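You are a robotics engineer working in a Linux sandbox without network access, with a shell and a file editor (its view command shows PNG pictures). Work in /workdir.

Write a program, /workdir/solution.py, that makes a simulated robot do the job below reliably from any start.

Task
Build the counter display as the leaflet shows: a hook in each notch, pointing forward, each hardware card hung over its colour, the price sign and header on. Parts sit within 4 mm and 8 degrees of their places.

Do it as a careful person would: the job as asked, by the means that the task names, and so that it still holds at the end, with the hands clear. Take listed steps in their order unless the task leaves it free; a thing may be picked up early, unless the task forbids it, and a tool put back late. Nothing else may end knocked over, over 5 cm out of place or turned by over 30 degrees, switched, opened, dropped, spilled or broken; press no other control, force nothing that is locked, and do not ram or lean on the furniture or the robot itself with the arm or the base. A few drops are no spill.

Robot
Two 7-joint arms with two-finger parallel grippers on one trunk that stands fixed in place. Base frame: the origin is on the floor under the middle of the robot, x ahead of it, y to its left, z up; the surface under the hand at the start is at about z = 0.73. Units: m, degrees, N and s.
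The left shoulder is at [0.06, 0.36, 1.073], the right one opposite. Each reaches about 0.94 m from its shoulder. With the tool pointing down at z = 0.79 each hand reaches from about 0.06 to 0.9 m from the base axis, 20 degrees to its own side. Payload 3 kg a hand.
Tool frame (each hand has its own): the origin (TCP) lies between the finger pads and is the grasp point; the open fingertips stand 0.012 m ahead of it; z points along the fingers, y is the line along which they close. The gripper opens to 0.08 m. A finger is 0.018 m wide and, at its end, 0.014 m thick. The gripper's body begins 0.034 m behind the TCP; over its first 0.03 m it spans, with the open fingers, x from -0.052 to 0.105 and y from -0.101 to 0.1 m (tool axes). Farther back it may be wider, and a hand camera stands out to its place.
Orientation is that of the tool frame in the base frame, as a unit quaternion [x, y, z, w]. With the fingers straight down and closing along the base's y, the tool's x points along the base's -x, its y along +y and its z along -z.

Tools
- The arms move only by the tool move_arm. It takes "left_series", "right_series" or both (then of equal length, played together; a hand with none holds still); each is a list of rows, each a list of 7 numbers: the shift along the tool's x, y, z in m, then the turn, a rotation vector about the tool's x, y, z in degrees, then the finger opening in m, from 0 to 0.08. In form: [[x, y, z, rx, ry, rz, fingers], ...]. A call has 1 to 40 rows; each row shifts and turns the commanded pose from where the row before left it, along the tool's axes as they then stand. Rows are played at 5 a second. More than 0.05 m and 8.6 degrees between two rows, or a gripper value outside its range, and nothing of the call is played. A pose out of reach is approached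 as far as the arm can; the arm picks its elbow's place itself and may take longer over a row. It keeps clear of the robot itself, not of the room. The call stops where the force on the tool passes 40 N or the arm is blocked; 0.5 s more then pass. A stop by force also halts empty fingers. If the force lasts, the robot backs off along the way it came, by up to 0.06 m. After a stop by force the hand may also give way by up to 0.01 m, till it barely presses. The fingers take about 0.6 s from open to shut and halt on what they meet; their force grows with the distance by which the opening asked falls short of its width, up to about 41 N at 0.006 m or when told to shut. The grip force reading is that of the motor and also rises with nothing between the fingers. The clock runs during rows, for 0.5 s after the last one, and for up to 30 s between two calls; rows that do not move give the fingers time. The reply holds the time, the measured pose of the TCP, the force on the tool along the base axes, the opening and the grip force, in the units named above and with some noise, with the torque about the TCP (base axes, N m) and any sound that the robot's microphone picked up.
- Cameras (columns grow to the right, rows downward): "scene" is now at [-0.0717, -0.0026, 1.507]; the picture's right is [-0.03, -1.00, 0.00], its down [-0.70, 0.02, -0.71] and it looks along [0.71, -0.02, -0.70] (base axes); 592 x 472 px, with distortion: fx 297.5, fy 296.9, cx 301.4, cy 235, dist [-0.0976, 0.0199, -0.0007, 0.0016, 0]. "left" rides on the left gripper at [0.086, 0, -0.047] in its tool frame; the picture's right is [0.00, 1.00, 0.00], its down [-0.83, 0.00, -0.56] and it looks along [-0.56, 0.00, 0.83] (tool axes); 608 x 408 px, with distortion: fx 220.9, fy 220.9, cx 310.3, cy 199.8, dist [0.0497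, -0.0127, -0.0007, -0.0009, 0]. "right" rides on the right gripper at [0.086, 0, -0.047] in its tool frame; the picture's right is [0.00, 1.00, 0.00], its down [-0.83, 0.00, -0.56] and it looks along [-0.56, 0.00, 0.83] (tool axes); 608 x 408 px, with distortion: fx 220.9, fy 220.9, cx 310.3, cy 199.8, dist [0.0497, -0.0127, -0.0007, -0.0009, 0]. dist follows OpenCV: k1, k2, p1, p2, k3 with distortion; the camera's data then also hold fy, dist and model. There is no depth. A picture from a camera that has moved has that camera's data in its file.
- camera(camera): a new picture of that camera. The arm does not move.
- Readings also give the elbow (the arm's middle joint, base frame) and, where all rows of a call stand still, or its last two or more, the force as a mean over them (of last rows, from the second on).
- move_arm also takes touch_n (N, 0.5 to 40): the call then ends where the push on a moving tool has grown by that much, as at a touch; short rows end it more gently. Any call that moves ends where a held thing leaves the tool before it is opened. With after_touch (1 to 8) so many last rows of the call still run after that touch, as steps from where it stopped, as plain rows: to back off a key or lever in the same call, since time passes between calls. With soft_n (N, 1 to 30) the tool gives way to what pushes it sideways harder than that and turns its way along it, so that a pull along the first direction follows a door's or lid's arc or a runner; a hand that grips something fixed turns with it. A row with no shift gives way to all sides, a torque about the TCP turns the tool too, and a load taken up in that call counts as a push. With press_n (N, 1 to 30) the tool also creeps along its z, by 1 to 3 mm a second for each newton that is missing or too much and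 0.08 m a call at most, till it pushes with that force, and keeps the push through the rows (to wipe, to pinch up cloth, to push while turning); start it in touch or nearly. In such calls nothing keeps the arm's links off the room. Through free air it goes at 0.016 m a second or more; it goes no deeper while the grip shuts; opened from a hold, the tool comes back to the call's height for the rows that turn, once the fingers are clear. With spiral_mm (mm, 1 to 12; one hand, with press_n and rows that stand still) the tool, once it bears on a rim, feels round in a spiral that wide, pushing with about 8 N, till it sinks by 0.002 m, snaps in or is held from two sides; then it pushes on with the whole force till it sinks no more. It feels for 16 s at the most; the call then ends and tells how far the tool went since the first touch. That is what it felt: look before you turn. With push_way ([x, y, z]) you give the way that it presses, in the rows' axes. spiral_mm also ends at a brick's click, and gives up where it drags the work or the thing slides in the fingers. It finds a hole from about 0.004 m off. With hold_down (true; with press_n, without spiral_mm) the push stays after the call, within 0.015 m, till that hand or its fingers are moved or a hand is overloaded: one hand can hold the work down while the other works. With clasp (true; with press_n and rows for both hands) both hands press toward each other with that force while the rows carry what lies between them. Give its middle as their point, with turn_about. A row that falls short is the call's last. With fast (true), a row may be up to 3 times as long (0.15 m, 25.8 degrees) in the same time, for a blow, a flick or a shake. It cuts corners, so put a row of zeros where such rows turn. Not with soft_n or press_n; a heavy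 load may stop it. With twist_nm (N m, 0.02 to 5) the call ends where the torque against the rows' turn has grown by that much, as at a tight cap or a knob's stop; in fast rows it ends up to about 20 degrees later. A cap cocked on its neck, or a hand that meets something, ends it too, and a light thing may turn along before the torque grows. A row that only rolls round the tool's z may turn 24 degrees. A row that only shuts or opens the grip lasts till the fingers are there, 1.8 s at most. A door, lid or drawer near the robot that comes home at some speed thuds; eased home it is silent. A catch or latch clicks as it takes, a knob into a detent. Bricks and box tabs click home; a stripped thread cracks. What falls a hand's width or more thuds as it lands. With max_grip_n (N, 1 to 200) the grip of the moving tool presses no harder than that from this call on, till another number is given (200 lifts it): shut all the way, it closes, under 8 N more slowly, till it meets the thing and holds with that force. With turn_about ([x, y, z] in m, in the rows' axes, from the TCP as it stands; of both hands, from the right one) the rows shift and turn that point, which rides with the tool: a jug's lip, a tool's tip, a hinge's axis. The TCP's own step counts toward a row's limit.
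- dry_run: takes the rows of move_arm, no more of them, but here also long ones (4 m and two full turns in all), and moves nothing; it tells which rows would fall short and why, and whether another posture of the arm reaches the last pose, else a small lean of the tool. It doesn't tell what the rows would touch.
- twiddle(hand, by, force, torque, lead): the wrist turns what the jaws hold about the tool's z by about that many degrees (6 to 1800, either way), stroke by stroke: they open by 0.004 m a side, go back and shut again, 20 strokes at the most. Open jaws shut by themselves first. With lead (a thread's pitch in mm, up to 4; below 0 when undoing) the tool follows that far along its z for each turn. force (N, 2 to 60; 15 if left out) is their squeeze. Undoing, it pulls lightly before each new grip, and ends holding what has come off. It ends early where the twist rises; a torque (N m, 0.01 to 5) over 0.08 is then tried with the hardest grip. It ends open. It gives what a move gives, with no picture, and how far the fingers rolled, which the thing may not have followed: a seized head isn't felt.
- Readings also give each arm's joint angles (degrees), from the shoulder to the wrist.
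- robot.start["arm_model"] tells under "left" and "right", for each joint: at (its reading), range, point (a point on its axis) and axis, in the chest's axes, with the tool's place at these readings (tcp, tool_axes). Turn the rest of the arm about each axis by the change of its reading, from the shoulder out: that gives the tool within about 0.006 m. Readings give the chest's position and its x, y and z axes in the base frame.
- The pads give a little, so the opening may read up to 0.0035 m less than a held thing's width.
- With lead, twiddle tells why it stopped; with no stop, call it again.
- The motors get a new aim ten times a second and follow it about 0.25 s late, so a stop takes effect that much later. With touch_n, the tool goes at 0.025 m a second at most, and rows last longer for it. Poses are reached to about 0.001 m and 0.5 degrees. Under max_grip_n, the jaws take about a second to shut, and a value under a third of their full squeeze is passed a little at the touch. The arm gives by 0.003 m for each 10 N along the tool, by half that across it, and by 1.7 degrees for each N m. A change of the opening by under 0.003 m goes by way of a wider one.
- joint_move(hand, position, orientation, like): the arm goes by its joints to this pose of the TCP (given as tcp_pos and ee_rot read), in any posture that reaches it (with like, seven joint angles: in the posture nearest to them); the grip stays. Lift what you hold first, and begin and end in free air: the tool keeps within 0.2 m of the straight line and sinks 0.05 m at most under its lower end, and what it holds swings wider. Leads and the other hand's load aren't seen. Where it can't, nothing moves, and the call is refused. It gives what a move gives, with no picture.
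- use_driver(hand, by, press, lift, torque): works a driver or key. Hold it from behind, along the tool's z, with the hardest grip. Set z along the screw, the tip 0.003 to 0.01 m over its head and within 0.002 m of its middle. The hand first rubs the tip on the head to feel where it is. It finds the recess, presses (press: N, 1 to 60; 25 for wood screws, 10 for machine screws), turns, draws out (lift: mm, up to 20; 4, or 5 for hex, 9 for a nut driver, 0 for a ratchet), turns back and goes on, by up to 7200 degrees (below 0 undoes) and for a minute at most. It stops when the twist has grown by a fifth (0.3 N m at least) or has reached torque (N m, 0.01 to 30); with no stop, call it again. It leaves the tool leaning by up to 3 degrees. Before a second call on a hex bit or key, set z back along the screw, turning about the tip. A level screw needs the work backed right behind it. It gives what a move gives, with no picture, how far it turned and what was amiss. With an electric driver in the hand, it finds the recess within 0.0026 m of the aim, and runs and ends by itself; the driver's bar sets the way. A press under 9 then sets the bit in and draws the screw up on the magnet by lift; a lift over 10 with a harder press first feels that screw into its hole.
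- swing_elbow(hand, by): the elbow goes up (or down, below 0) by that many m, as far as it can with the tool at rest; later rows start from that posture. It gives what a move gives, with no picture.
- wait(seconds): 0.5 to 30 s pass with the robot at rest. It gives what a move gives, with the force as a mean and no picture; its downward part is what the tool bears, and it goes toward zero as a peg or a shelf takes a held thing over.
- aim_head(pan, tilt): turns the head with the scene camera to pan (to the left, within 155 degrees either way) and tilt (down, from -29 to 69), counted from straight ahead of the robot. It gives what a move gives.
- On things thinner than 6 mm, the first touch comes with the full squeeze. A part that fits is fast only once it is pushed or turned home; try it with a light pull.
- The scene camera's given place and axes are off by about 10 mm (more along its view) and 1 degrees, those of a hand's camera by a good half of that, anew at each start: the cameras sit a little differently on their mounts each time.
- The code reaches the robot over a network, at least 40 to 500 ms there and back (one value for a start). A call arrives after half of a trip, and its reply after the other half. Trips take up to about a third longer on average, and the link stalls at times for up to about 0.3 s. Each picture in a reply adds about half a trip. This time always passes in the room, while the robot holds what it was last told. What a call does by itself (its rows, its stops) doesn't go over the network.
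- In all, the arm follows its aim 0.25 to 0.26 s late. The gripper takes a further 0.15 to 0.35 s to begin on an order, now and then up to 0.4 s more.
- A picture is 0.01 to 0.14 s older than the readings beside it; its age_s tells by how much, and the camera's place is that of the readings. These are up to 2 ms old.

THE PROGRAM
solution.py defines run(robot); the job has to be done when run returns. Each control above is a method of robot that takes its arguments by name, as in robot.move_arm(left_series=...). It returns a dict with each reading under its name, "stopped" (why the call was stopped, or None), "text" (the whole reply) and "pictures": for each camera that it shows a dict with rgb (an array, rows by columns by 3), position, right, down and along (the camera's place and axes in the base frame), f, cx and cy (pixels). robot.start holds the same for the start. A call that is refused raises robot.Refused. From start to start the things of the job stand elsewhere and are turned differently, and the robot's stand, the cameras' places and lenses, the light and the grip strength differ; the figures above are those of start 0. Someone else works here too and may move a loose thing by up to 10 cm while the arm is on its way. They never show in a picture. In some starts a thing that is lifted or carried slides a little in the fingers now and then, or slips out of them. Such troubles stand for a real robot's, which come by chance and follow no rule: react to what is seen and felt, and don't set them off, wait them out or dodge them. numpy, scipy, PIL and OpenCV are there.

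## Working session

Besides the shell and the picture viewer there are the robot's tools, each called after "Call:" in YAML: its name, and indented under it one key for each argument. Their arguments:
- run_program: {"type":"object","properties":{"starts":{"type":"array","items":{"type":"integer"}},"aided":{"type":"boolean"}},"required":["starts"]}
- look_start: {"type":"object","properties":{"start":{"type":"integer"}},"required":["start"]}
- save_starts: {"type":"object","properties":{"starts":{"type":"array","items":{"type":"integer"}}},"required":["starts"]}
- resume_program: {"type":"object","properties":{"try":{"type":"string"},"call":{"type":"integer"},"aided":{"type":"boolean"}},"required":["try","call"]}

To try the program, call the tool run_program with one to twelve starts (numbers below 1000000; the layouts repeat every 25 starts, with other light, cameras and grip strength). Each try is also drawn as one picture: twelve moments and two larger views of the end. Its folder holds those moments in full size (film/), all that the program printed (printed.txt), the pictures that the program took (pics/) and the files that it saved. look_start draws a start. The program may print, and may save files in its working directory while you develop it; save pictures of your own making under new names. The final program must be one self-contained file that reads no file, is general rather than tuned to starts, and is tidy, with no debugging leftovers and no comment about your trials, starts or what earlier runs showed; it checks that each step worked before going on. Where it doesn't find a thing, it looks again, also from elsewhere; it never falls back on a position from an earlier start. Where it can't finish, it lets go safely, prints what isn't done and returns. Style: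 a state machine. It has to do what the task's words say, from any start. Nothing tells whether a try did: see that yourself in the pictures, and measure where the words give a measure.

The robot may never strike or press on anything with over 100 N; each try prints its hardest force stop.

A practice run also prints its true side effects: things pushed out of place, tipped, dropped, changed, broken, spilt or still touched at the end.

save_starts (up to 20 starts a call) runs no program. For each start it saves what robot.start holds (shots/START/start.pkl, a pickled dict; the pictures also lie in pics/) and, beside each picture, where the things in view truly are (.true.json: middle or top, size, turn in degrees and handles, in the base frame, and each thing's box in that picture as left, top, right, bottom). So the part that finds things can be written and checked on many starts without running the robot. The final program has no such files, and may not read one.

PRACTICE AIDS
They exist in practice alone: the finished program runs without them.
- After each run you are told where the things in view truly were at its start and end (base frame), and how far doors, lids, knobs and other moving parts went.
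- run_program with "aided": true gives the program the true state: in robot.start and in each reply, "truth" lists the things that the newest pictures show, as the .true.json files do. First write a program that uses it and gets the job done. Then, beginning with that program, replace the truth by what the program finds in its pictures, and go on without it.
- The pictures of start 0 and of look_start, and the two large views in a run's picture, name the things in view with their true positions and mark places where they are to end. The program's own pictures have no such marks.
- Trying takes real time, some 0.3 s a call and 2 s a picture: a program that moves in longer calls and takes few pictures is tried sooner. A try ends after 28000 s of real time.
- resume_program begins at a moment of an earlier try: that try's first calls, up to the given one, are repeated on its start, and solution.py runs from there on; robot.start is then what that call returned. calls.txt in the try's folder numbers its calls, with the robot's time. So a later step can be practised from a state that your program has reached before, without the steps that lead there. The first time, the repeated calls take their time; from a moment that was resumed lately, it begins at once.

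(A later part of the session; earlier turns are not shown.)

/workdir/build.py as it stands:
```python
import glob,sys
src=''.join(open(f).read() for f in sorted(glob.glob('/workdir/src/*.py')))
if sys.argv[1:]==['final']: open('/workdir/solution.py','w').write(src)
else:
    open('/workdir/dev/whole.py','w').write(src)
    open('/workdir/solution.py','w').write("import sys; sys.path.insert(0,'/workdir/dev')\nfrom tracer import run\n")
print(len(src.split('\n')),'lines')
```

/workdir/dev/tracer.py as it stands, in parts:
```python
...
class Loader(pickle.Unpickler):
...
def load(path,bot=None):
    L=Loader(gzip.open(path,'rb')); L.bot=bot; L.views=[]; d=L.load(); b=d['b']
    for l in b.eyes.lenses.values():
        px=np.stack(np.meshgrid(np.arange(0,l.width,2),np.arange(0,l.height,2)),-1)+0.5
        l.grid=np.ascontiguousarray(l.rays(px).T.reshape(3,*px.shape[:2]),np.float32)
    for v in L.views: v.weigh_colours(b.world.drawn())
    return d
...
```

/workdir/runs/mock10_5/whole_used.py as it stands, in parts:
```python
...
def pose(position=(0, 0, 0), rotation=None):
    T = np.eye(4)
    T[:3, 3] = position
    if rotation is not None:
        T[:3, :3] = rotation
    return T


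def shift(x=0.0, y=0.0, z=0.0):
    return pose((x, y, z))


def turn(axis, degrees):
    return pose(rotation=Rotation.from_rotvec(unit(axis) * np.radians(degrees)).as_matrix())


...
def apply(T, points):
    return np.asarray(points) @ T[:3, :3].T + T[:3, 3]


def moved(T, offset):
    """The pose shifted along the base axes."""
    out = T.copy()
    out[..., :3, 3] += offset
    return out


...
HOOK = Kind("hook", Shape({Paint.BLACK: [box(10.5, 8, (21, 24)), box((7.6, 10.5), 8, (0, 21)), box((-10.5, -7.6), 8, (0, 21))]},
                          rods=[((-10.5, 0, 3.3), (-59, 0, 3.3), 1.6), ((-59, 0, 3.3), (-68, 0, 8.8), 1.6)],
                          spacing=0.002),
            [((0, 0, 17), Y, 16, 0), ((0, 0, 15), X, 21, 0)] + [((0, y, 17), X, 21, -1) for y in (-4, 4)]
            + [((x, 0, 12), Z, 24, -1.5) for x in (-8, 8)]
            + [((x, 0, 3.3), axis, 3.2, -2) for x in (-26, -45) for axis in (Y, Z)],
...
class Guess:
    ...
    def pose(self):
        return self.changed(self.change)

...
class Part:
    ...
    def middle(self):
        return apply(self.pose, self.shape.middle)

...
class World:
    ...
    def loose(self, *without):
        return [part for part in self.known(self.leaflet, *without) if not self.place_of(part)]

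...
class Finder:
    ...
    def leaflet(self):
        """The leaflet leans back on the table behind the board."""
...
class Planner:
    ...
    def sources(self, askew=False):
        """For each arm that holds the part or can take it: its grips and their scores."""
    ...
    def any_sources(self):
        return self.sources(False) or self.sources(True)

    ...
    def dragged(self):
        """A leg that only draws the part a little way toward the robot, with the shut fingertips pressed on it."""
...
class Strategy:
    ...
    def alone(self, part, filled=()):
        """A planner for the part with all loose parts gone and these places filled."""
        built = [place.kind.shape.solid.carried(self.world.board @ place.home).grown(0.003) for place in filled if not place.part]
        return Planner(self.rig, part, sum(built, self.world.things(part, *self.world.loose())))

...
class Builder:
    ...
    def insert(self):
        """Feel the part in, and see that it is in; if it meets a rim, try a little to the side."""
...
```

```bash
cd /workdir; cat src/b_kin.py; sed -n 30,113p src/a_geom.py; sed -n 1,125p src/c_shape.py
```

```text
# ---------------------------------------------------------------- arm kinematics

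class Chain:
    """Kinematics of one arm; every method takes a stack of postures (radians)."""

    def __init__(self, model, chest):
        axes, points = [], []
        T = chest
        for axis, point, at in zip(model["axis"], model["point"], model["at"]):
            axes.append(T[:3, :3] @ unit(axis))
            points.append(apply(T, point))
            T = T @ pose(point) @ turn(axis, -at) @ pose(-np.array(point))
        self.axes, self.points = np.array(axes), np.array(points)
        self.home = T @ pose(model["tcp"], Rotation.from_matrix(np.array(model["tool_axes"]).T).as_matrix())
        self.low, self.high = np.radians(model["range"]).T
        self.shoulder = self.points[1]
        self.skew = np.array([np.cross(np.eye(3), a) for a in self.axes])
        self.skew2 = self.skew @ self.skew
        self.inward = np.sign(self.axes[0, 2])
        elbow, wrist = self.points[[3, 5]]
        balls = [(4, elbow + share * (wrist - elbow) + side * self.axes[5], 0.062)
                 for share in (0, 0.25, 0.5, 0.75, 1) for side in ((-0.06, 0, 0.06) if share > 0.4 else (0,))]
        back = apply(self.home, (0, 0, -0.207))
        balls += [(5, back + out * self.home[:3, 2], 0.052) for out in (-0.03, 0.01, 0.05)]
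        self.ball_links, self.ball_points, self.ball_radii = map(np.array, zip(*balls))

    def links(self, Q):
        """Displacement of each link from the zero posture."""
        R = np.eye(3) + np.sin(Q)[..., None, None] * self.skew + (1 - np.cos(Q))[..., None, None] * self.skew2
        T = np.zeros(Q.shape + (4, 4))
        T[..., :3, :3] = R
        T[..., :3, 3] = self.points - np.einsum("nkij,kj->nki", R, self.points)
        T[..., 3, 3] = 1
        for k in range(1, 7):
            T[:, k] = T[:, k - 1] @ T[:, k]
        return T

    def tool(self, Q):
        return self.links(Q)[:, 6] @ self.home

    def balls(self, Q):
        """Centres of the balls that cover the forearm and the wrist."""
        L = self.links(Q)[:, self.ball_links]
        return np.einsum("nkij,kj->nki", L[..., :3, :3], self.ball_points) + L[..., :3, 3]

    def strain(self, Q):
        """Grows as joints near their stops, the arm straightens or the elbow sinks."""
        near = np.degrees(np.minimum(Q - self.low, self.high - Q))
        near[:, 3] -= 20
        elbow = self.balls(Q)[:, 0, 2] - self.shoulder[2]
        return (np.maximum(1 - near / 30, 0) ** 2).sum(1) + np.maximum(0.08 - elbow, 0) * 3 + 0.1 * np.abs(Q[:, 2])

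    def ease(self, targets):
        """A quick guess at how well the arm reaches tool poses: 0 at best, minus infinity if too far."""
        along_tool = targets[..., :3, 2]
        arm = targets[..., :3, 3] - 0.207 * along_tool - self.shoulder
        ahead = (arm * along_tool).sum(-1)
        length = np.linalg.norm(arm, axis=-1)
        stretch = np.hypot(ahead, np.sqrt(np.maximum(length ** 2 - ahead ** 2, 0)) - 0.088)
        ease = (-np.maximum(stretch - 0.66, 0) * 10 - np.maximum(-ahead / length - 0.1, 0) * 2
                - np.maximum(along_tool[..., 2] + 0.3, 0))
        return np.where((stretch < 0.717) & (ahead > -0.75 * length), ease, -np.inf)

    def seeds(self, targets):
        """Several elbow-up postures to start from for each target: (targets, seeds, joints)."""
        way = targets[:, :3, 3] - 0.2 * targets[:, :3, 2] - self.shoulder
        Q = np.tile(np.radians([[0, 35, 0, 90, roll, 45, -45] for roll in (0, -65, 65, -135, 135)]), (len(targets), 1, 1))
        Q[..., 0] = self.inward * np.arctan2(way[:, 1], way[:, 0])[:, None]
        spins = np.radians(np.arange(-195, 110, 30))
        trials = np.repeat(Q[:, :, None], len(spins), 2)
        trials[..., 6] = spins
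        R = self.tool(trials.reshape(-1, 7))[:, :3, :3].reshape(*trials.shape[:3], 3, 3)
        Q[..., 6] = spins[np.einsum("nskij,nij->nsk", R, targets[:, :3, :3]).argmax(2)]
        return Q

    def solve(self, targets, seeds, rounds=40):
        """Postures near the seeds that reach the targets, and which of them do."""
        Q = np.array(seeds, float)
        targets = np.broadcast_to(targets, (len(Q), 4, 4))
        low, high = self.low + np.radians(5), self.high - np.radians(5)
        low[3], high[5] = np.radians((35, 125))
        lever = 0.25
        live = np.arange(len(Q))
        reached = np.zeros(len(Q), bool)
        for _ in range(rounds):
            q = Q[live] = np.clip(Q[live], low, high)
            L = self.links(q)
            T = L[:, 6] @ self.home
            spin = rotation_vectors(targets[live, :3, :3] @ T[:, :3, :3].transpose(0, 2, 1))
            error = np.hstack([targets[live, :3, 3] - T[:, :3, 3], lever * spin])
            size = np.linalg.norm(error, axis=1)
            reached[live] = size < 2e-4
            going = size >= 2e-4
            if not going.any():
                break
            live, q, L, T, error, size = (a[going] for a in (live, q, L, T, error, size))
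            axes = np.einsum("nkij,kj->nki", L[..., :3, :3], self.axes)
            points = np.einsum("nkij,kj->nki", L[..., :3, :3], self.points) + L[..., :3, 3]
            J = np.concatenate([cross(axes, T[:, None, :3, 3] - points), lever * axes], 2)
            damping = (1e-5 + 0.05 * size ** 2)[:, None, None] * np.eye(6)
            free = np.ones_like(q)
            for _ in range(2):
                W = J * free[..., None]
                step = (W @ np.linalg.solve(W.transpose(0, 2, 1) @ W + damping, error[..., None]))[..., 0]
                free = free * ~(((q <= low) & (step < 0)) | ((q >= high) & (step > 0)))
            Q[live] = q + step * np.minimum(1, 0.5 / np.maximum(np.abs(step).max(1, keepdims=True), 1e-9))
        return Q, reached


def shift(x=0.0, y=0.0, z=0.0):
    return pose((x, y, z))


def turn(axis, degrees):
    return pose(rotation=Rotation.from_rotvec(unit(axis) * np.radians(degrees)).as_matrix())


def twist(v):
    """Pose from a shift and a rotation vector, or a stack of them."""
    T = np.tile(np.eye(4), v.shape[:-1] + (1, 1))
    T[..., :3, :3], T[..., :3, 3] = Rotation.from_rotvec(v[..., 3:]).as_matrix(), v[..., :3]
    return T


def spread_of(shifts, turns):
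    """Sizes of a twist, from mm and degrees."""
    return np.r_[np.ones(3) * shifts / 1000, np.radians(np.ones(3) * turns)]


def untwist(T):
    return np.r_[T[:3, 3], Rotation.from_matrix(T[:3, :3]).as_rotvec()]


def inv(T):
    out = np.zeros_like(T)
    out[..., :3, :3] = np.swapaxes(T[..., :3, :3], -1, -2)
    out[..., :3, 3] = -np.einsum("...ij,...j->...i", out[..., :3, :3], T[..., :3, 3])
    out[..., 3, 3] = 1
    return out


def apply(T, points):
    return np.asarray(points) @ T[:3, :3].T + T[:3, 3]


def moved(T, offset):
    """The pose shifted along the base axes."""
    out = T.copy()
    out[..., :3, 3] += offset
    return out


def gap(A, B):
    """Distance (m) and angle (degrees) between two poses."""
    cosine = (np.trace(A[:3, :3].T @ B[:3, :3]) - 1) / 2
    return float(np.linalg.norm(A[:3, 3] - B[:3, 3])), float(np.degrees(np.arccos(np.clip(cosine, -1, 1))))


def within(miss, distance, degrees):
    return miss[0] <= distance and miss[1] <= degrees


def between(A, B, share):
    rotation = Rotation.from_matrix(A[:3, :3].T @ B[:3, :3]).as_rotvec()
    return pose(A[:3, 3] + share * (B[:3, 3] - A[:3, 3]),
                A[:3, :3] @ Rotation.from_rotvec(rotation * share).as_matrix())


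def angle(a, b):
    return float(np.degrees(np.arccos(np.clip(unit(a) @ unit(b), -1, 1))))


def frame(position, z, x):
    """Pose with the given z axis whose x axis is as near as possible to x."""
    z = unit(z)
    x = unit(np.asarray(x, float) - z * (z @ x))
    return pose(position, np.column_stack([x, np.cross(z, x), z]))


def cross(a, b):
    return np.stack([a[..., 1] * b[..., 2] - a[..., 2] * b[..., 1],
                     a[..., 2] * b[..., 0] - a[..., 0] * b[..., 2],
                     a[..., 0] * b[..., 1] - a[..., 1] * b[..., 0]], -1)


def rotation_vectors(R):
    """Rotation vectors of a stack of rotation matrices."""
    v = 0.5 * np.stack([R[:, 2, 1] - R[:, 1, 2], R[:, 0, 2] - R[:, 2, 0], R[:, 1, 0] - R[:, 0, 1]], -1)
    sine = np.linalg.norm(v, axis=1)
    cosine = (np.trace(R, axis1=1, axis2=2) - 1) / 2
    return v * (np.arctan2(sine, cosine) / np.maximum(sine, 1e-9))[:, None]


# ---------------------------------------------------------------- solids

Paint = enum.IntEnum("Paint", "ANY BOARD TABLE TEAL ORANGE BROWN WHITE BLACK STEEL RED YELLOW BLUE GREEN DIGITS ROBOT",
                     start=0)


def box(x, y, z):
    """Middle and half size (m) of a box given by its extents in mm; one number means plus and minus."""
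    spans = np.array([(-s, s) if np.isscalar(s) else sorted(s) for s in (x, y, z)]) / 1000
    return spans.mean(1), (spans[:, 1] - spans[:, 0]) / 2


def tube(x, y, outer, inner, z):
    """The four walls of an upright rectangular tube; half sizes in mm."""
    (ox, oy), (ix, iy) = outer, inner
    return [box((x + s * ix, x + s * ox), (y - oy, y + oy), z) for s in (-1, 1)] + \
           [box((x - ox, x + ox), (y + s * iy, y + s * oy), z) for s in (-1, 1)]


def along(a, b, spacing):
    count = max(1, round(np.linalg.norm(b - a) / spacing))
    return a + (b - a) * (np.arange(count)[:, None] + 0.5) / count


def separation(A, a, B, b):
    """Gap within each pair of boxes (poses and half sizes) along its best separating axis."""
    R = A[:, :3, :3].transpose(0, 2, 1) @ B[:, :3, :3]
    t = np.einsum("nij,ni->nj", A[:, :3, :3], B[:, :3, 3] - A[:, :3, 3])
    S = np.abs(R)
    faces_a = np.abs(t) - a - np.einsum("nij,nj->ni", S, b)
    faces_b = np.abs(np.einsum("nij,ni->nj", R, t)) - b - np.einsum("nij,ni->nj", S, a)
    i, j = [1, 2, 0], [2, 0, 1]
    edges = (np.abs(t[:, j, None] * R[:, i] - t[:, i, None] * R[:, j])
             - a[:, i, None] * S[:, j] - a[:, j, None] * S[:, i]
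             - b[:, None, i] * S[:, :, j] - b[:, None, j] * S[:, :, i])
    sine = np.sqrt(np.maximum(1 - R ** 2, 1e-9))
    edges = np.where(sine > 0.05, edges / sine, -1).reshape(-1, 9)
    return np.hstack([faces_a, faces_b, edges]).max(1)


class Boxes:
    """A set of boxes, for distances and lines of sight."""

    def __init__(self, poses=(), halves=(), paints=Paint.ANY):
        self.poses = np.array(poses, float).reshape(-1, 4, 4)
        self.halves = np.array(halves, float).reshape(-1, 3)
        self.paints = np.zeros(len(self.halves), int) + paints

    def __add__(self, other):
        return Boxes(np.concatenate([self.poses, other.poses]), np.concatenate([self.halves, other.halves]),
                     np.concatenate([self.paints, other.paints]))

    def __len__(self):
        return len(self.halves)

    def only(self, which):
        return Boxes(self.poses[which], self.halves[which], self.paints[which])

    def grown(self, by):
        return Boxes(self.poses, self.halves + by, self.paints)

    def carried(self, T):
        return Boxes(T @ self.poses, self.halves, self.paints)

    def corners(self):
        signs = np.array(list(itertools.product((-1, 1), repeat=3)))
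        return (signs * self.halves[:, None]) @ self.poses[:, :3, :3].transpose(0, 2, 1) + self.poses[:, None, :3, 3]

    def gaps(self, poses, other, most):
        """Least gap to the other boxes when these are carried to each of the poses, capped at `most`."""
        least = np.full(len(poses), float(most))
        if not len(poses) or not len(self) or not len(other):
            return least
        mine = (poses[:, None] @ self.poses).reshape(-1, 4, 4)
        halves = np.tile(self.halves, (len(poses), 1))
        extent = np.einsum("nij,nj->ni", np.abs(mine[:, :3, :3]), halves) + most
        low, high = mine[:, :3, 3] - extent, mine[:, :3, 3] + extent
        corners = other.corners()
        their_low, their_high = corners.min(1), corners.max(1)
        near = np.flatnonzero(((their_low < high.max(0)) & (their_high > low.min(0))).all(1))
        close = np.ones((len(mine), len(near)), bool)
        for k in range(3):
            close &= (low[:, k, None] < their_high[near, k]) & (high[:, k, None] > their_low[near, k])
        n, m = np.nonzero(close)
        np.minimum.at(least, n // len(self), separation(mine[n], halves[n], other.poses[near[m]], other.halves[near[m]]))
        return least

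    def local(self, points):
        """Each point in the frame of each box: (points, boxes, 3)."""
        R = self.poses[:, :3, :3]
        flat = points @ R.transpose(1, 0, 2).reshape(3, -1)
        return flat.reshape(len(points), -1, 3) - np.einsum("bi,bij->bj", self.poses[:, :3, 3], R)

    def distances(self, points):
        """Signed distance of each point from each box."""
        d = np.abs(self.local(points)) - self.halves
        out = np.maximum(d, 0)
        deepest = np.maximum(np.maximum(d[..., 0], d[..., 1]), d[..., 2])
        return np.sqrt(np.einsum("pbi,pbi->pb", out, out)) + np.minimum(deepest, 0)

    def distance(self, points):
        if not len(self) or not len(points):
            return np.ones(len(points))
        return np.concatenate([self.distances(some).min(1) for some in np.array_split(points, 1 + len(points) * len(self) // 100000)])

    def hide(self, points, eye):
        """Which points lie behind a box as seen from the eye."""
        if not len(self) or not len(points):
            return np.zeros(len(points), bool)
        start = self.local(points)
        way = self.local(eye[None]) - start
        way[np.abs(way) < 1e-9] = 1e-9
        a, b = (-self.halves - start) / way, (self.halves - start) / way
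        enter, leave = np.minimum(a, b).max(2), np.maximum(a, b).min(2)
        return ((enter < leave) & (leave > 0) & (enter < 1)).any(1)


def boxes_of(*boxes, paint=Paint.ANY):
    return Boxes([pose(middle) for middle, _ in boxes], [half for _, half in boxes], paint)


def painted(groups):
    return sum((boxes_of(*boxes, paint=paint) for paint, boxes in groups.items()), Boxes())
```

```bash
cd /workdir; python build.py; ls runs/024_start145 | grep choose | tail -8; ls runs/025_start157 | grep choose | tail -6; cat > dev/t_far.py <<'E'
"""python dev/t_far.py STATE.pk kind seed N: far parts on the table: graspable / draggable?"""
import sys; sys.path.insert(0,'/workdir/dev')
from tracer import *
class L(Loader):
    def persistent_load(s,p): return None if p[0]=='view' else Loader.persistent_load(s,p)
def state(f):
    l=L(gzip.open(f,'rb')); l.views=[]; b=l.load()['b']
    for a in b.rig.arms: b.rig.readings[a.side+'_joint angles']=np.degrees(a.parked)
    return b
if __name__=='__main__':
    b=state(sys.argv[1]); w=b.world; S=b.strategy; rng=np.random.default_rng(int(sys.argv[3]))
    print('board',w.board[:3,3],'leaflet',w.leaflet.pose[:3,3])
    p=next(p for p in w.loose() if p.kind.name==sys.argv[2])
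    for n in range(int(sys.argv[4])):
        rest=p.kind.rests[rng.integers(3) if p.kind is HOOK else 0]; yaw=rng.uniform(0,360); y=rng.uniform(0.22,0.5)*(1 if p.kind is HOOK else -1)
        out=''
        T=w.board@shift(0,y,-0.01)@turn(Z,yaw)@rest
        T=moved(T,X*(w.board[0,3]+0.171-apply(T,p.shape.corners)[:,0].min()))
        for dx in (0,0.015,0.03,0.045,0.06):
            p.pose=moved(T,X*dx); P=S.alone(p)
            out+=' %.0f:%s'%(1000*p.middle[0],'G' if P.sources() else 'g' if P.any_sources() else 'd' if P.dragged() else '-')
        print('y %.0f up %s yaw %.0f'%(1000*p.middle[1],rest[2,:3].round(),yaw),out,flush=True)
E
```

```text
2832 lines
state0674_choose.pk
state0707_choose.pk
state0738_choose.pk
state0751_choose.pk
state0759_choose.pk
state0806_choose.pk
state0846_choose.pk
state0856_choose.pk
state0404_choose.pk
state0428_choose.pk
state0439_choose.pk
state0472_choose.pk
state0503_choose.pk
state0512_choose.pk
```

```bash
cd /workdir; export OMP_NUM_THREADS=1; (timeout 200 python dev/t_far.py runs/025_start157/state0404_choose.pk card 1 24 > /tmp/a.txt 2>&1 &  timeout 200 python dev/t_far.py runs/025_start157/state0404_choose.pk hook 1 24 > /tmp/b.txt 2>&1; wait); cat /tmp/a.txt /tmp/b.txt
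```

```text
board [ 0.7 -0.   0.7] leaflet [ 1.  -0.1  0.7]
y -517 up [1. 0. 0.] yaw 184  922:G 937:G 952:- 967:- 982:-
y -517 up [1. 0. 0.] yaw 52  946:g 961:g 976:d 991:- 1006:-
y -370 up [1. 0. 0.] yaw 112  947:g 962:g 977:g 992:- 1007:-
y -366 up [1. 0. 0.] yaw 298  947:g 962:g 977:g 992:- 1007:-
y -259 up [1. 0. 0.] yaw 198  932:- 947:- 962:- 977:- 992:-
y -402 up [1. 0. 0.] yaw 271  942:G 957:G 972:g 987:g 1002:-
y -472 up [1. 0. 0.] yaw 119  947:g 962:g 977:- 992:- 1007:-
y -378 up [1. 0. 0.] yaw 109  947:g 962:G 977:g 992:- 1007:-
y -364 up [1. 0. 0.] yaw 48  946:g 961:g 976:d 991:- 1006:-
y -325 up [1. 0. 0.] yaw 73  947:g 962:g 977:g 992:- 1007:-
y -330 up [1. 0. 0.] yaw 270  942:G 957:G 972:G 987:g 1002:-
y -526 up [1. 0. 0.] yaw 175  923:G 938:G 953:- 968:- 983:-
y -454 up [1. 0. 0.] yaw 346  929:G 944:G 959:- 974:- 989:-
y -329 up [1. 0. 0.] yaw 195  930:G 945:G 960:d 975:- 990:-
y -523 up [1. 0. 0.] yaw 58  947:G 962:g 977:- 992:- 1007:-
y -284 up [1. 0. 0.] yaw 186  923:g 938:g 953:- 968:- 983:-
y -469 up [1. 0. 0.] yaw 224  945:g 960:g 975:- 990:- 1005:-
y -508 up [1. 0. 0.] yaw 221  943:g 958:d 973:- 988:- 1003:-
y -399 up [1. 0. 0.] yaw 14  929:G 944:g 959:d 974:- 989:-
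y -269 up [1. 0. 0.] yaw 165  930:d 945:d 960:d 975:- 990:-
y -490 up [1. 0. 0.] yaw 231  946:G 961:g 976:- 991:- 1006:-
y -324 up [1. 0. 0.] yaw 213  940:g 955:g 970:- 985:- 1000:-
y -394 up [1. 0. 0.] yaw 302  947:g 962:g 977:d 992:- 1007:-
y -462 up [1. 0. 0.] yaw 184  922:G 937:G 952:d 967:- 982:-
board [ 0.7 -0.   0.7] leaflet [ 1.  -0.1  0.7]
y 229 up [0. 1. 0.] yaw 342  932:G 947:g 962:- 977:- 992:-
y 276 up [0. 1. 0.] yaw 342  932:g 947:G 962:d 977:- 992:-
y 303 up [ 0. -1.  0.] yaw 298  919:g 934:g 949:g 964:- 979:-
y 196 up [0. 1. 0.] yaw 198  937:- 952:- 967:- 982:- 997:-
y 281 up [ 0. -1.  0.] yaw 194  937:G 952:G 967:G 982:g 997:-
y 274 up [ 0. -1.  0.] yaw 284  913:g 928:g 943:d 958:d 973:-
y 302 up [0. 0. 1.] yaw 48  924:g 939:g 954:d 969:d 984:-
y 262 up [0. 1. 0.] yaw 73  914:G 929:g 944:g 959:- 974:-
y 325 up [0. 0. 1.] yaw 101  911:G 926:G 941:G 956:G 971:-
y 458 up [ 0. -1.  0.] yaw 353  936:G 951:G 966:d 981:- 996:-
y 266 up [0. 0. 1.] yaw 195  936:g 951:g 966:g 981:g 996:-
y 460 up [ 0. -1.  0.] yaw 58  915:G 930:g 945:d 960:d 975:-
y 363 up [0. 1. 0.] yaw 42  929:g 944:g 959:g 974:- 989:-
y 360 up [0. 1. 0.] yaw 280  905:g 920:G 935:G 950:g 965:-
y 337 up [ 0. -1.  0.] yaw 14  933:g 948:G 963:d 978:- 993:-
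y 206 up [ 0. -1.  0.] yaw 165  937:- 952:g 967:g 982:- 997:-
y 355 up [0. 1. 0.] yaw 307  917:g 932:g 947:d 962:d 977:-
y 424 up [0. 1. 0.] yaw 94  910:G 925:G 940:G 955:d 970:-
y 400 up [0. 1. 0.] yaw 184  936:G 951:G 966:G 981:g 996:-
y 418 up [0. 1. 0.] yaw 53  923:g 938:g 953:g 968:d 983:-
y 242 up [0. 0. 1.] yaw 283  907:g 922:g 937:g 952:d 967:-
y 242 up [ 0. -1.  0.] yaw 289  915:g 930:g 945:- 960:- 975:-
y 430 up [0. 1. 0.] yaw 308  918:g 933:g 948:d 963:d 978:-
y 321 up [0. 0. 1.] yaw 316  925:g 940:d 955:d 970:d 985:-
```

```bash
cd /workdir; sed -n 125,180p src/c_shape.py; cat dev/ed.py; cat dev/mock.py
```

```text
class Shape:
    """A rigid thing made of painted boxes, steel rods and clear boxes, with prints and lines on it.

    It holds points on its edges (with their tangents) and on its skin (with their normals and paints)."""

    def __init__(self, bodies, prints=(), lines=(), rods=(), clear=(), spacing=0.003):
        self.opaque, prints = painted(bodies), painted(dict(prints))
        rods = [(np.array(a) / 1000, np.array(b) / 1000, r / 1000) for a, b, r in rods]
        bars = Boxes([frame((a + b) / 2, b - a, Y) for a, b, _ in rods],
                     [(r, r, np.linalg.norm(b - a) / 2) for a, b, r in rods], Paint.STEEL)
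        self.solid = self.opaque + bars + boxes_of(*clear)
        self.shown = self.opaque + bars + prints
        edges = [self.box_edges(T[:3, 3], half, spacing) for T, half in zip(self.opaque.poses, self.opaque.halves)]
        edges = np.concatenate(edges)
        edges = [edges[np.unique(np.round(edges / 1e-4), axis=0, return_index=True)[1]]]
        rims = [(a, b, side * r) for a, b, r in rods for side in (-1, 1)]
        for a, b, r in [(np.array(a) / 1000, np.array(b) / 1000, 0) for a, b in lines] + rims:
            points = along(a, b, spacing)
            edges.append(np.c_[points, np.tile(unit(b - a), (len(points), 1)), np.full(len(points), r)])
        edges = np.concatenate(edges)
        self.points, self.tangents, self.radii = edges[:, :3], edges[:, 3:6], edges[:, 6]
        self.spacing = spacing
        self.skin, self.normals, self.paints, self.area = self.scatter(3000)
        corners = self.solid.corners().reshape(-1, 3)
        self.corners = corners[ConvexHull(corners).vertices]
        self.low, self.high = self.corners.min(0), self.corners.max(0)
        self.middle = (self.low + self.high) / 2

    def box_edges(self, middle, half, spacing):
        """Points on those edges of one box that are also edges of the whole."""
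        found = []
        for k in range(3):
            t, u, v = np.roll(np.eye(3), -k, 0)
            for su, sv in itertools.product((-1, 1), repeat=2):
                corner = middle + half * (su * u + sv * v)
                points = along(corner - half * t, corner + half * t, spacing)
                filled = sum(self.opaque.distance(points + 5e-5 * (a * u + b * v)) < 1e-9
                             for a, b in itertools.product((-1, 1), repeat=2))
                points = points[filled % 2 == 1]
                found.append(np.c_[points, np.tile(t, (len(points), 1)), np.zeros(len(points))])
        return np.concatenate(found)

    def scatter(self, count):
        """Points strewn over the outer faces, with their normals and paints, and the area that each stands for."""
        random = np.random.default_rng(0)
        halves = self.shown.halves
        areas = 8 * halves.prod(1, keepdims=True) / halves
        which, axis = np.divmod(random.choice(areas.size, count, p=areas.ravel() / areas.sum()), 3)
        normals = np.eye(3)[axis] * random.choice((-1, 1), (count, 1))
        points = np.where(normals == 0, random.uniform(-1, 1, (count, 3)), normals) * halves[which]
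        R, middles = self.shown.poses[which, :3, :3], self.shown.poses[which, :3, 3]
        points, normals = np.einsum("nij,nj->ni", R, points) + middles, np.einsum("nij,nj->ni", R, normals)
        outer = self.shown.distance(points + 5e-5 * normals) > 0
        return points[outer], normals[outer], self.shown.paints[which][outer], areas.sum() / count
def sub(f,a,b):
    p='/workdir/'+(f if '/' in f else 'src/'+f); s=open(p).read(); assert s.count(a)==1,(f,a,s.count(a)); open(p,'w').write(s.replace(a,b))
"""kinematic mock robot for shaking out logic errors: python mock.py LAYOUT [trouble rate] [seed]"""
import os,sys,json,pickle,copy
sys.path.insert(0,'/workdir/dev')
import tracer
from tracer import *
def truth(s):
    out={}
    for c in ['scene','left','right']:
        for t in json.load(open(f'/workdir/shots/{s}/pics/000_{c}.true.json'))['things']: out[t['name'],tuple(t['centre'])]=t
    return list(out.values())
COL=np.array([(90,90,90)]+[np.mean(PALETTE[p],0) for p in list(Paint)[1:-1]]+[(60,60,62)],np.float32)
class Mock:
    class Refused(Exception): pass
    def __init__(s,n,rate,seed):
        s.start=pickle.load(open(f'/workdir/shots/{n}/start.pkl','rb')); s.w=w=World(); s.rate=rate; s.rnd=np.random.default_rng(seed)
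        w.board,w.leaflet.pose,ps=pickle.load(open('/workdir/dev/lay%d.pkl'%n,'rb')); w.plinth=w.board
        for p,T in zip(w.parts,ps): p.pose=T
        rig=Rig(s,w); s.ch={a.side:a.chain for a in rig.arms}; s.q={a.side:a.posture for a in rig.arms}; s.wd={h:0.08 for h in s.q}
        s.aim={h:s.tool(h) for h in s.q}; s.load={h:None for h in s.q}; s.t=0; s.lens={}
        s.mount={a.side:inv(a.pose)@given_pose(s.start['pictures'][a.side]) for a in rig.arms}
        for c,p in s.start['pictures'].items():
            L=s.lens[c]=Lens(p); px=np.stack(np.meshgrid(np.arange(L.width*1.5),np.arange(L.height*1.5)),-1); px=(px+0.5)/1.5-0.5
            L.grid=np.ascontiguousarray(L.rays(px).T.reshape(3,*px.shape[:2]),np.float32); L.focus=L.focus*3; L.centre=(L.centre+0.5)*3
    def tool(s,h): return s.ch[h].tool(s.q[h][None])[0]
    def reply(s,stopped=None):
        r=dict(t=s.t,stopped=stopped,text='',pictures={})
        for h in s.q:
            T=s.tool(h); r.update({h+'_tcp_pos':T[:3,3].tolist(),h+'_ee_rot':Rotation.from_matrix(T[:3,:3]).as_quat().tolist(),h+'_joint angles':np.degrees(s.q[h]).tolist(),h+'_grip_width':s.wd[h],h+'_ft_force':[0,0,0],h+'_ft_torque':[0,0,0]})
        return r
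    def aim_head(s,pan,tilt): return s.reply()
    def carry(s,h):
        if s.load[h]: s.load[h][0].pose=s.tool(h)@s.load[h][1]
    def obst(s,p):
        o=s.w.obstacles(p)
        if p and p.kind is CARD: o=o.only(o.paints!=Paint.STEEL)
        if p and p.kind is CROSSBAR and abs(p.pose[0,3]-0.81)<0.003 : o=o.only(~((o.paints==Paint.BROWN)&(o.poses[:,2,3]>0.9)))
        if p and p.kind is HEADER: o=o.only(~((o.paints==Paint.BROWN)&(o.poses[:,2,3]>0.9)))
        return o
    def depth(s,h,wd=None):
        p=s.load[h] and s.load[h][0]; d=hand_boxes(wd or s.wd[h]).grown(-0.0005).gaps(s.tool(h)[None],s.w.obstacles(p),0.01)[0]
        return min(d,p.shape.solid.gaps(p.pose[None],s.obst(p),0.01)[0]) if p else d
    def drop(s,p):
        for pl in s.w.places:
            if pl.kind is p.kind and p.kind in (HEADER,CROSSBAR) and within(p.miss(s.w.board@pl.home),0.006,5): p.pose=p.nearest(s.w.board@pl.home); return
        if p.kind is CARD:
            for pl in s.w.places:
                if pl.kind is CARD and within(p.miss(s.w.board@pl.home),0.008,15): p.pose=moved(p.pose,Z*((s.w.board@pl.home)[2,3]-p.pose[2,3])); return
        P=np.array([moved(p.pose,-z*Z) for z in np.arange(0,0.4,0.0003)]); g=p.shape.solid.gaps(P,s.obst(p),0.001); k=(g<min(g[0],0)-0.0004).argmax()
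        if k>50:
            print('   MOCK: fell',p.name,k*0.3)
            for _ in range(200):
                T=moved(turn(Z,s.rnd.uniform(0,360))@(p.kind.stable or p.kind.rests[1:])[0],[*(p.middle[:2]+s.rnd.normal(0,0.04,2)),0.74])
                if p.shape.solid.gaps(T[None],s.w.things(p),0.01)[0]>0.002 and p.shape.solid.gaps(T[None],s.w.ground(),0.01)[0]<0.001: p.pose=T; return
        p.pose=P[max(k-1,0)]
        if p.middle[2]<0.77 and p.kind in(HOOK,CARD):
            F=Finder(s.w,p,[]); p.pose=F.lowered(F.straightened(p.pose))
    def joint_move(s,hand,position,orientation,like):
        T=pose(position,Rotation.from_quat(orientation).as_matrix()); q,ok=s.ch[hand].solve(T,np.radians([like])); q0=s.q[hand]; d0=min(s.depth(hand),0)
        if not ok[0]: q=np.radians([like])
        for k,qq in enumerate(np.linspace(q0,q[0],12)):
            s.q[hand]=qq; s.carry(hand); s.aim[hand]=s.tool(hand)
            if s.depth(hand)<d0-0.001: print('   MOCK: HIT in joint move',s.depth(hand)); break
            if k==6 and s.load[hand] and s.rnd.random()<s.rate:
                p,G=s.load[hand]
                if s.rnd.random()<0.3: print('   MOCK: slip',p.name); s.load[hand]=None; s.wd[hand]=0; s.drop(p); return s.reply('slipped')
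                v=np.r_[s.rnd.normal(0,0.003,3)*(1,0,0.5),0,s.rnd.normal(0,0.1),0]; s.load[hand]=(p,twist(v)@G); print('   MOCK: slide',p.name,v*U)
        s.t+=3
        if not s.load[hand] and s.rnd.random()<s.rate/2:
            for p in s.w.parts:
                if np.linalg.norm(p.middle-T[:3,3])<0.09 and p.middle[2]<0.765 and p.kind in(HOOK,CARD,CROSSBAR):
                    N=moved(p.pose,[*s.rnd.uniform(-0.05,0.05,2),0])
                    if p.shape.solid.gaps(N[None],s.w.things(p),0.01)[0]>0.002 and abs(p.shape.solid.gaps(N[None],s.w.ground(),0.01)[0])<0.001: p.pose=N; print('   MOCK: moved',p.name); break
        return s.reply()
    def move_arm(s,touch_n=None,**k):
        h='left' if 'left_series' in k else 'right'; rows=k[h+'_series']; assert 1<=len(rows)<=40; s.t+=0.5
        for r in rows:
            assert np.linalg.norm(r[:3])<=0.05 and np.linalg.norm(r[3:6])<=8.6 and 0<=r[6]<=0.08,r
            d0=min(s.depth(h),0); q0=s.q[h]; s.t+=0.2
            aim=s.aim[h]@twist(np.r_[r[:3],np.radians(r[3:6])]); s.q[h]=s.ch[h].solve(aim,q0[None])[0][0]; s.carry(h)
            if s.depth(h)<min(d0-0.0001,-0.0008):
                s.q[h]=q0; s.carry(h); s.aim[h]=s.tool(h); return s.reply('changed by as much' if touch_n else 'force')
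            s.aim[h]=aim
            if s.load[h] and r[6]>s.wd[h]: p=s.load[h][0]; s.load[h]=None; s.drop(p)
            if not s.load[h]:
                if r[6]==0 and s.wd[h]>0:
                    T=s.tool(h); best=None
                    for p in s.w.parts:
                        g=p.kind.grips; L=inv(p.pose)@T
                        d=np.linalg.norm(g.poses[:,:3,3]-L[:3,3],axis=1)+0.01*np.abs(g.poses[:,:3,:3]-L[:3,:3]).max((1,2))
                        for tw in p.kind.twins[1:0]: pass
                        if d.min()<0.012 and (not best or d.min()<best[0]): best=(d.min(),p,g.only([d.argmin()]))
                    if best:
                        _,p,g=best; v=untwist(inv(g.poses[0])@inv(p.pose)@T)*(1,0,1,0,1,0); s.load[h]=(p,inv(g.poses[0]@twist(v))); s.wd[h]=g.widths[0]-0.0005; s.carry(h); continue
                s.wd[h]=r[6]
        return s.reply()
    def camera(s,camera):
        p=dict(s.start['pictures'][camera]); p.pop('tag',None); b=s.w.drawn()
        for h in s.q:
            b+=(finger_boxes(s.wd[h]) if h==camera else hand_boxes(s.wd[h])).carried(s.tool(h))
        if camera!='scene':
            C=s.tool(camera)@s.mount[camera]; p.update(position=C[:3,3],right=C[:3,0],down=C[:3,1],along=C[:3,2])
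        v=View.__new__(View); v.given=given_pose(p); v.lens=L=s.lens[camera]; d,paints=v.render(b)
        d=np.minimum(d,3); P=(L.grid*d).transpose(1,2,0); n=unit(cross(np.diff(P,axis=0,append=P[-1:]),np.diff(P,axis=1,append=P[:,-1:])))@v.given[:3,:3].T
        im=COL[paints]*(0.8+0.3*np.abs(n[...,2:])-0.15*np.abs(n[...,:1])); im=cv2.GaussianBlur(np.float32(im),(0,0),0.8)
        p['rgb']=np.uint8(np.clip(cv2.resize(im,(L.width,L.height),interpolation=cv2.INTER_AREA)+s.rnd.normal(0,1.5,(L.height,L.width,1)),0,255))
        r=s.reply(); r['pictures']={camera:p}; r['truth']=[dict(name=q.name,centre=q.middle.tolist(),yaw=0,tilt=round(angle(q.pose[:3,2],Z))) for q in s.w.parts]; return r
if __name__=='__main__':
    n=int(sys.argv[1]); rate=float((sys.argv[2:] or [0])[0]); seed=int((sys.argv[3:] or [0])[0])
    d='/workdir/runs/mock%d_%d'%(n,seed); shutil.rmtree(d,ignore_errors=True); os.makedirs(d); os.chdir(d); sys.stdout=open('printed.txt','w',1); sys.stderr=sys.stdout
    tracer.OPT.update(troubles=99,seconds=9999); m=Mock(n,rate,seed); tracer.run(m)
    m.w.take_stock(); print('TRUE:',[p.name for p in m.w.places if not p.part] or 'all in place')
```

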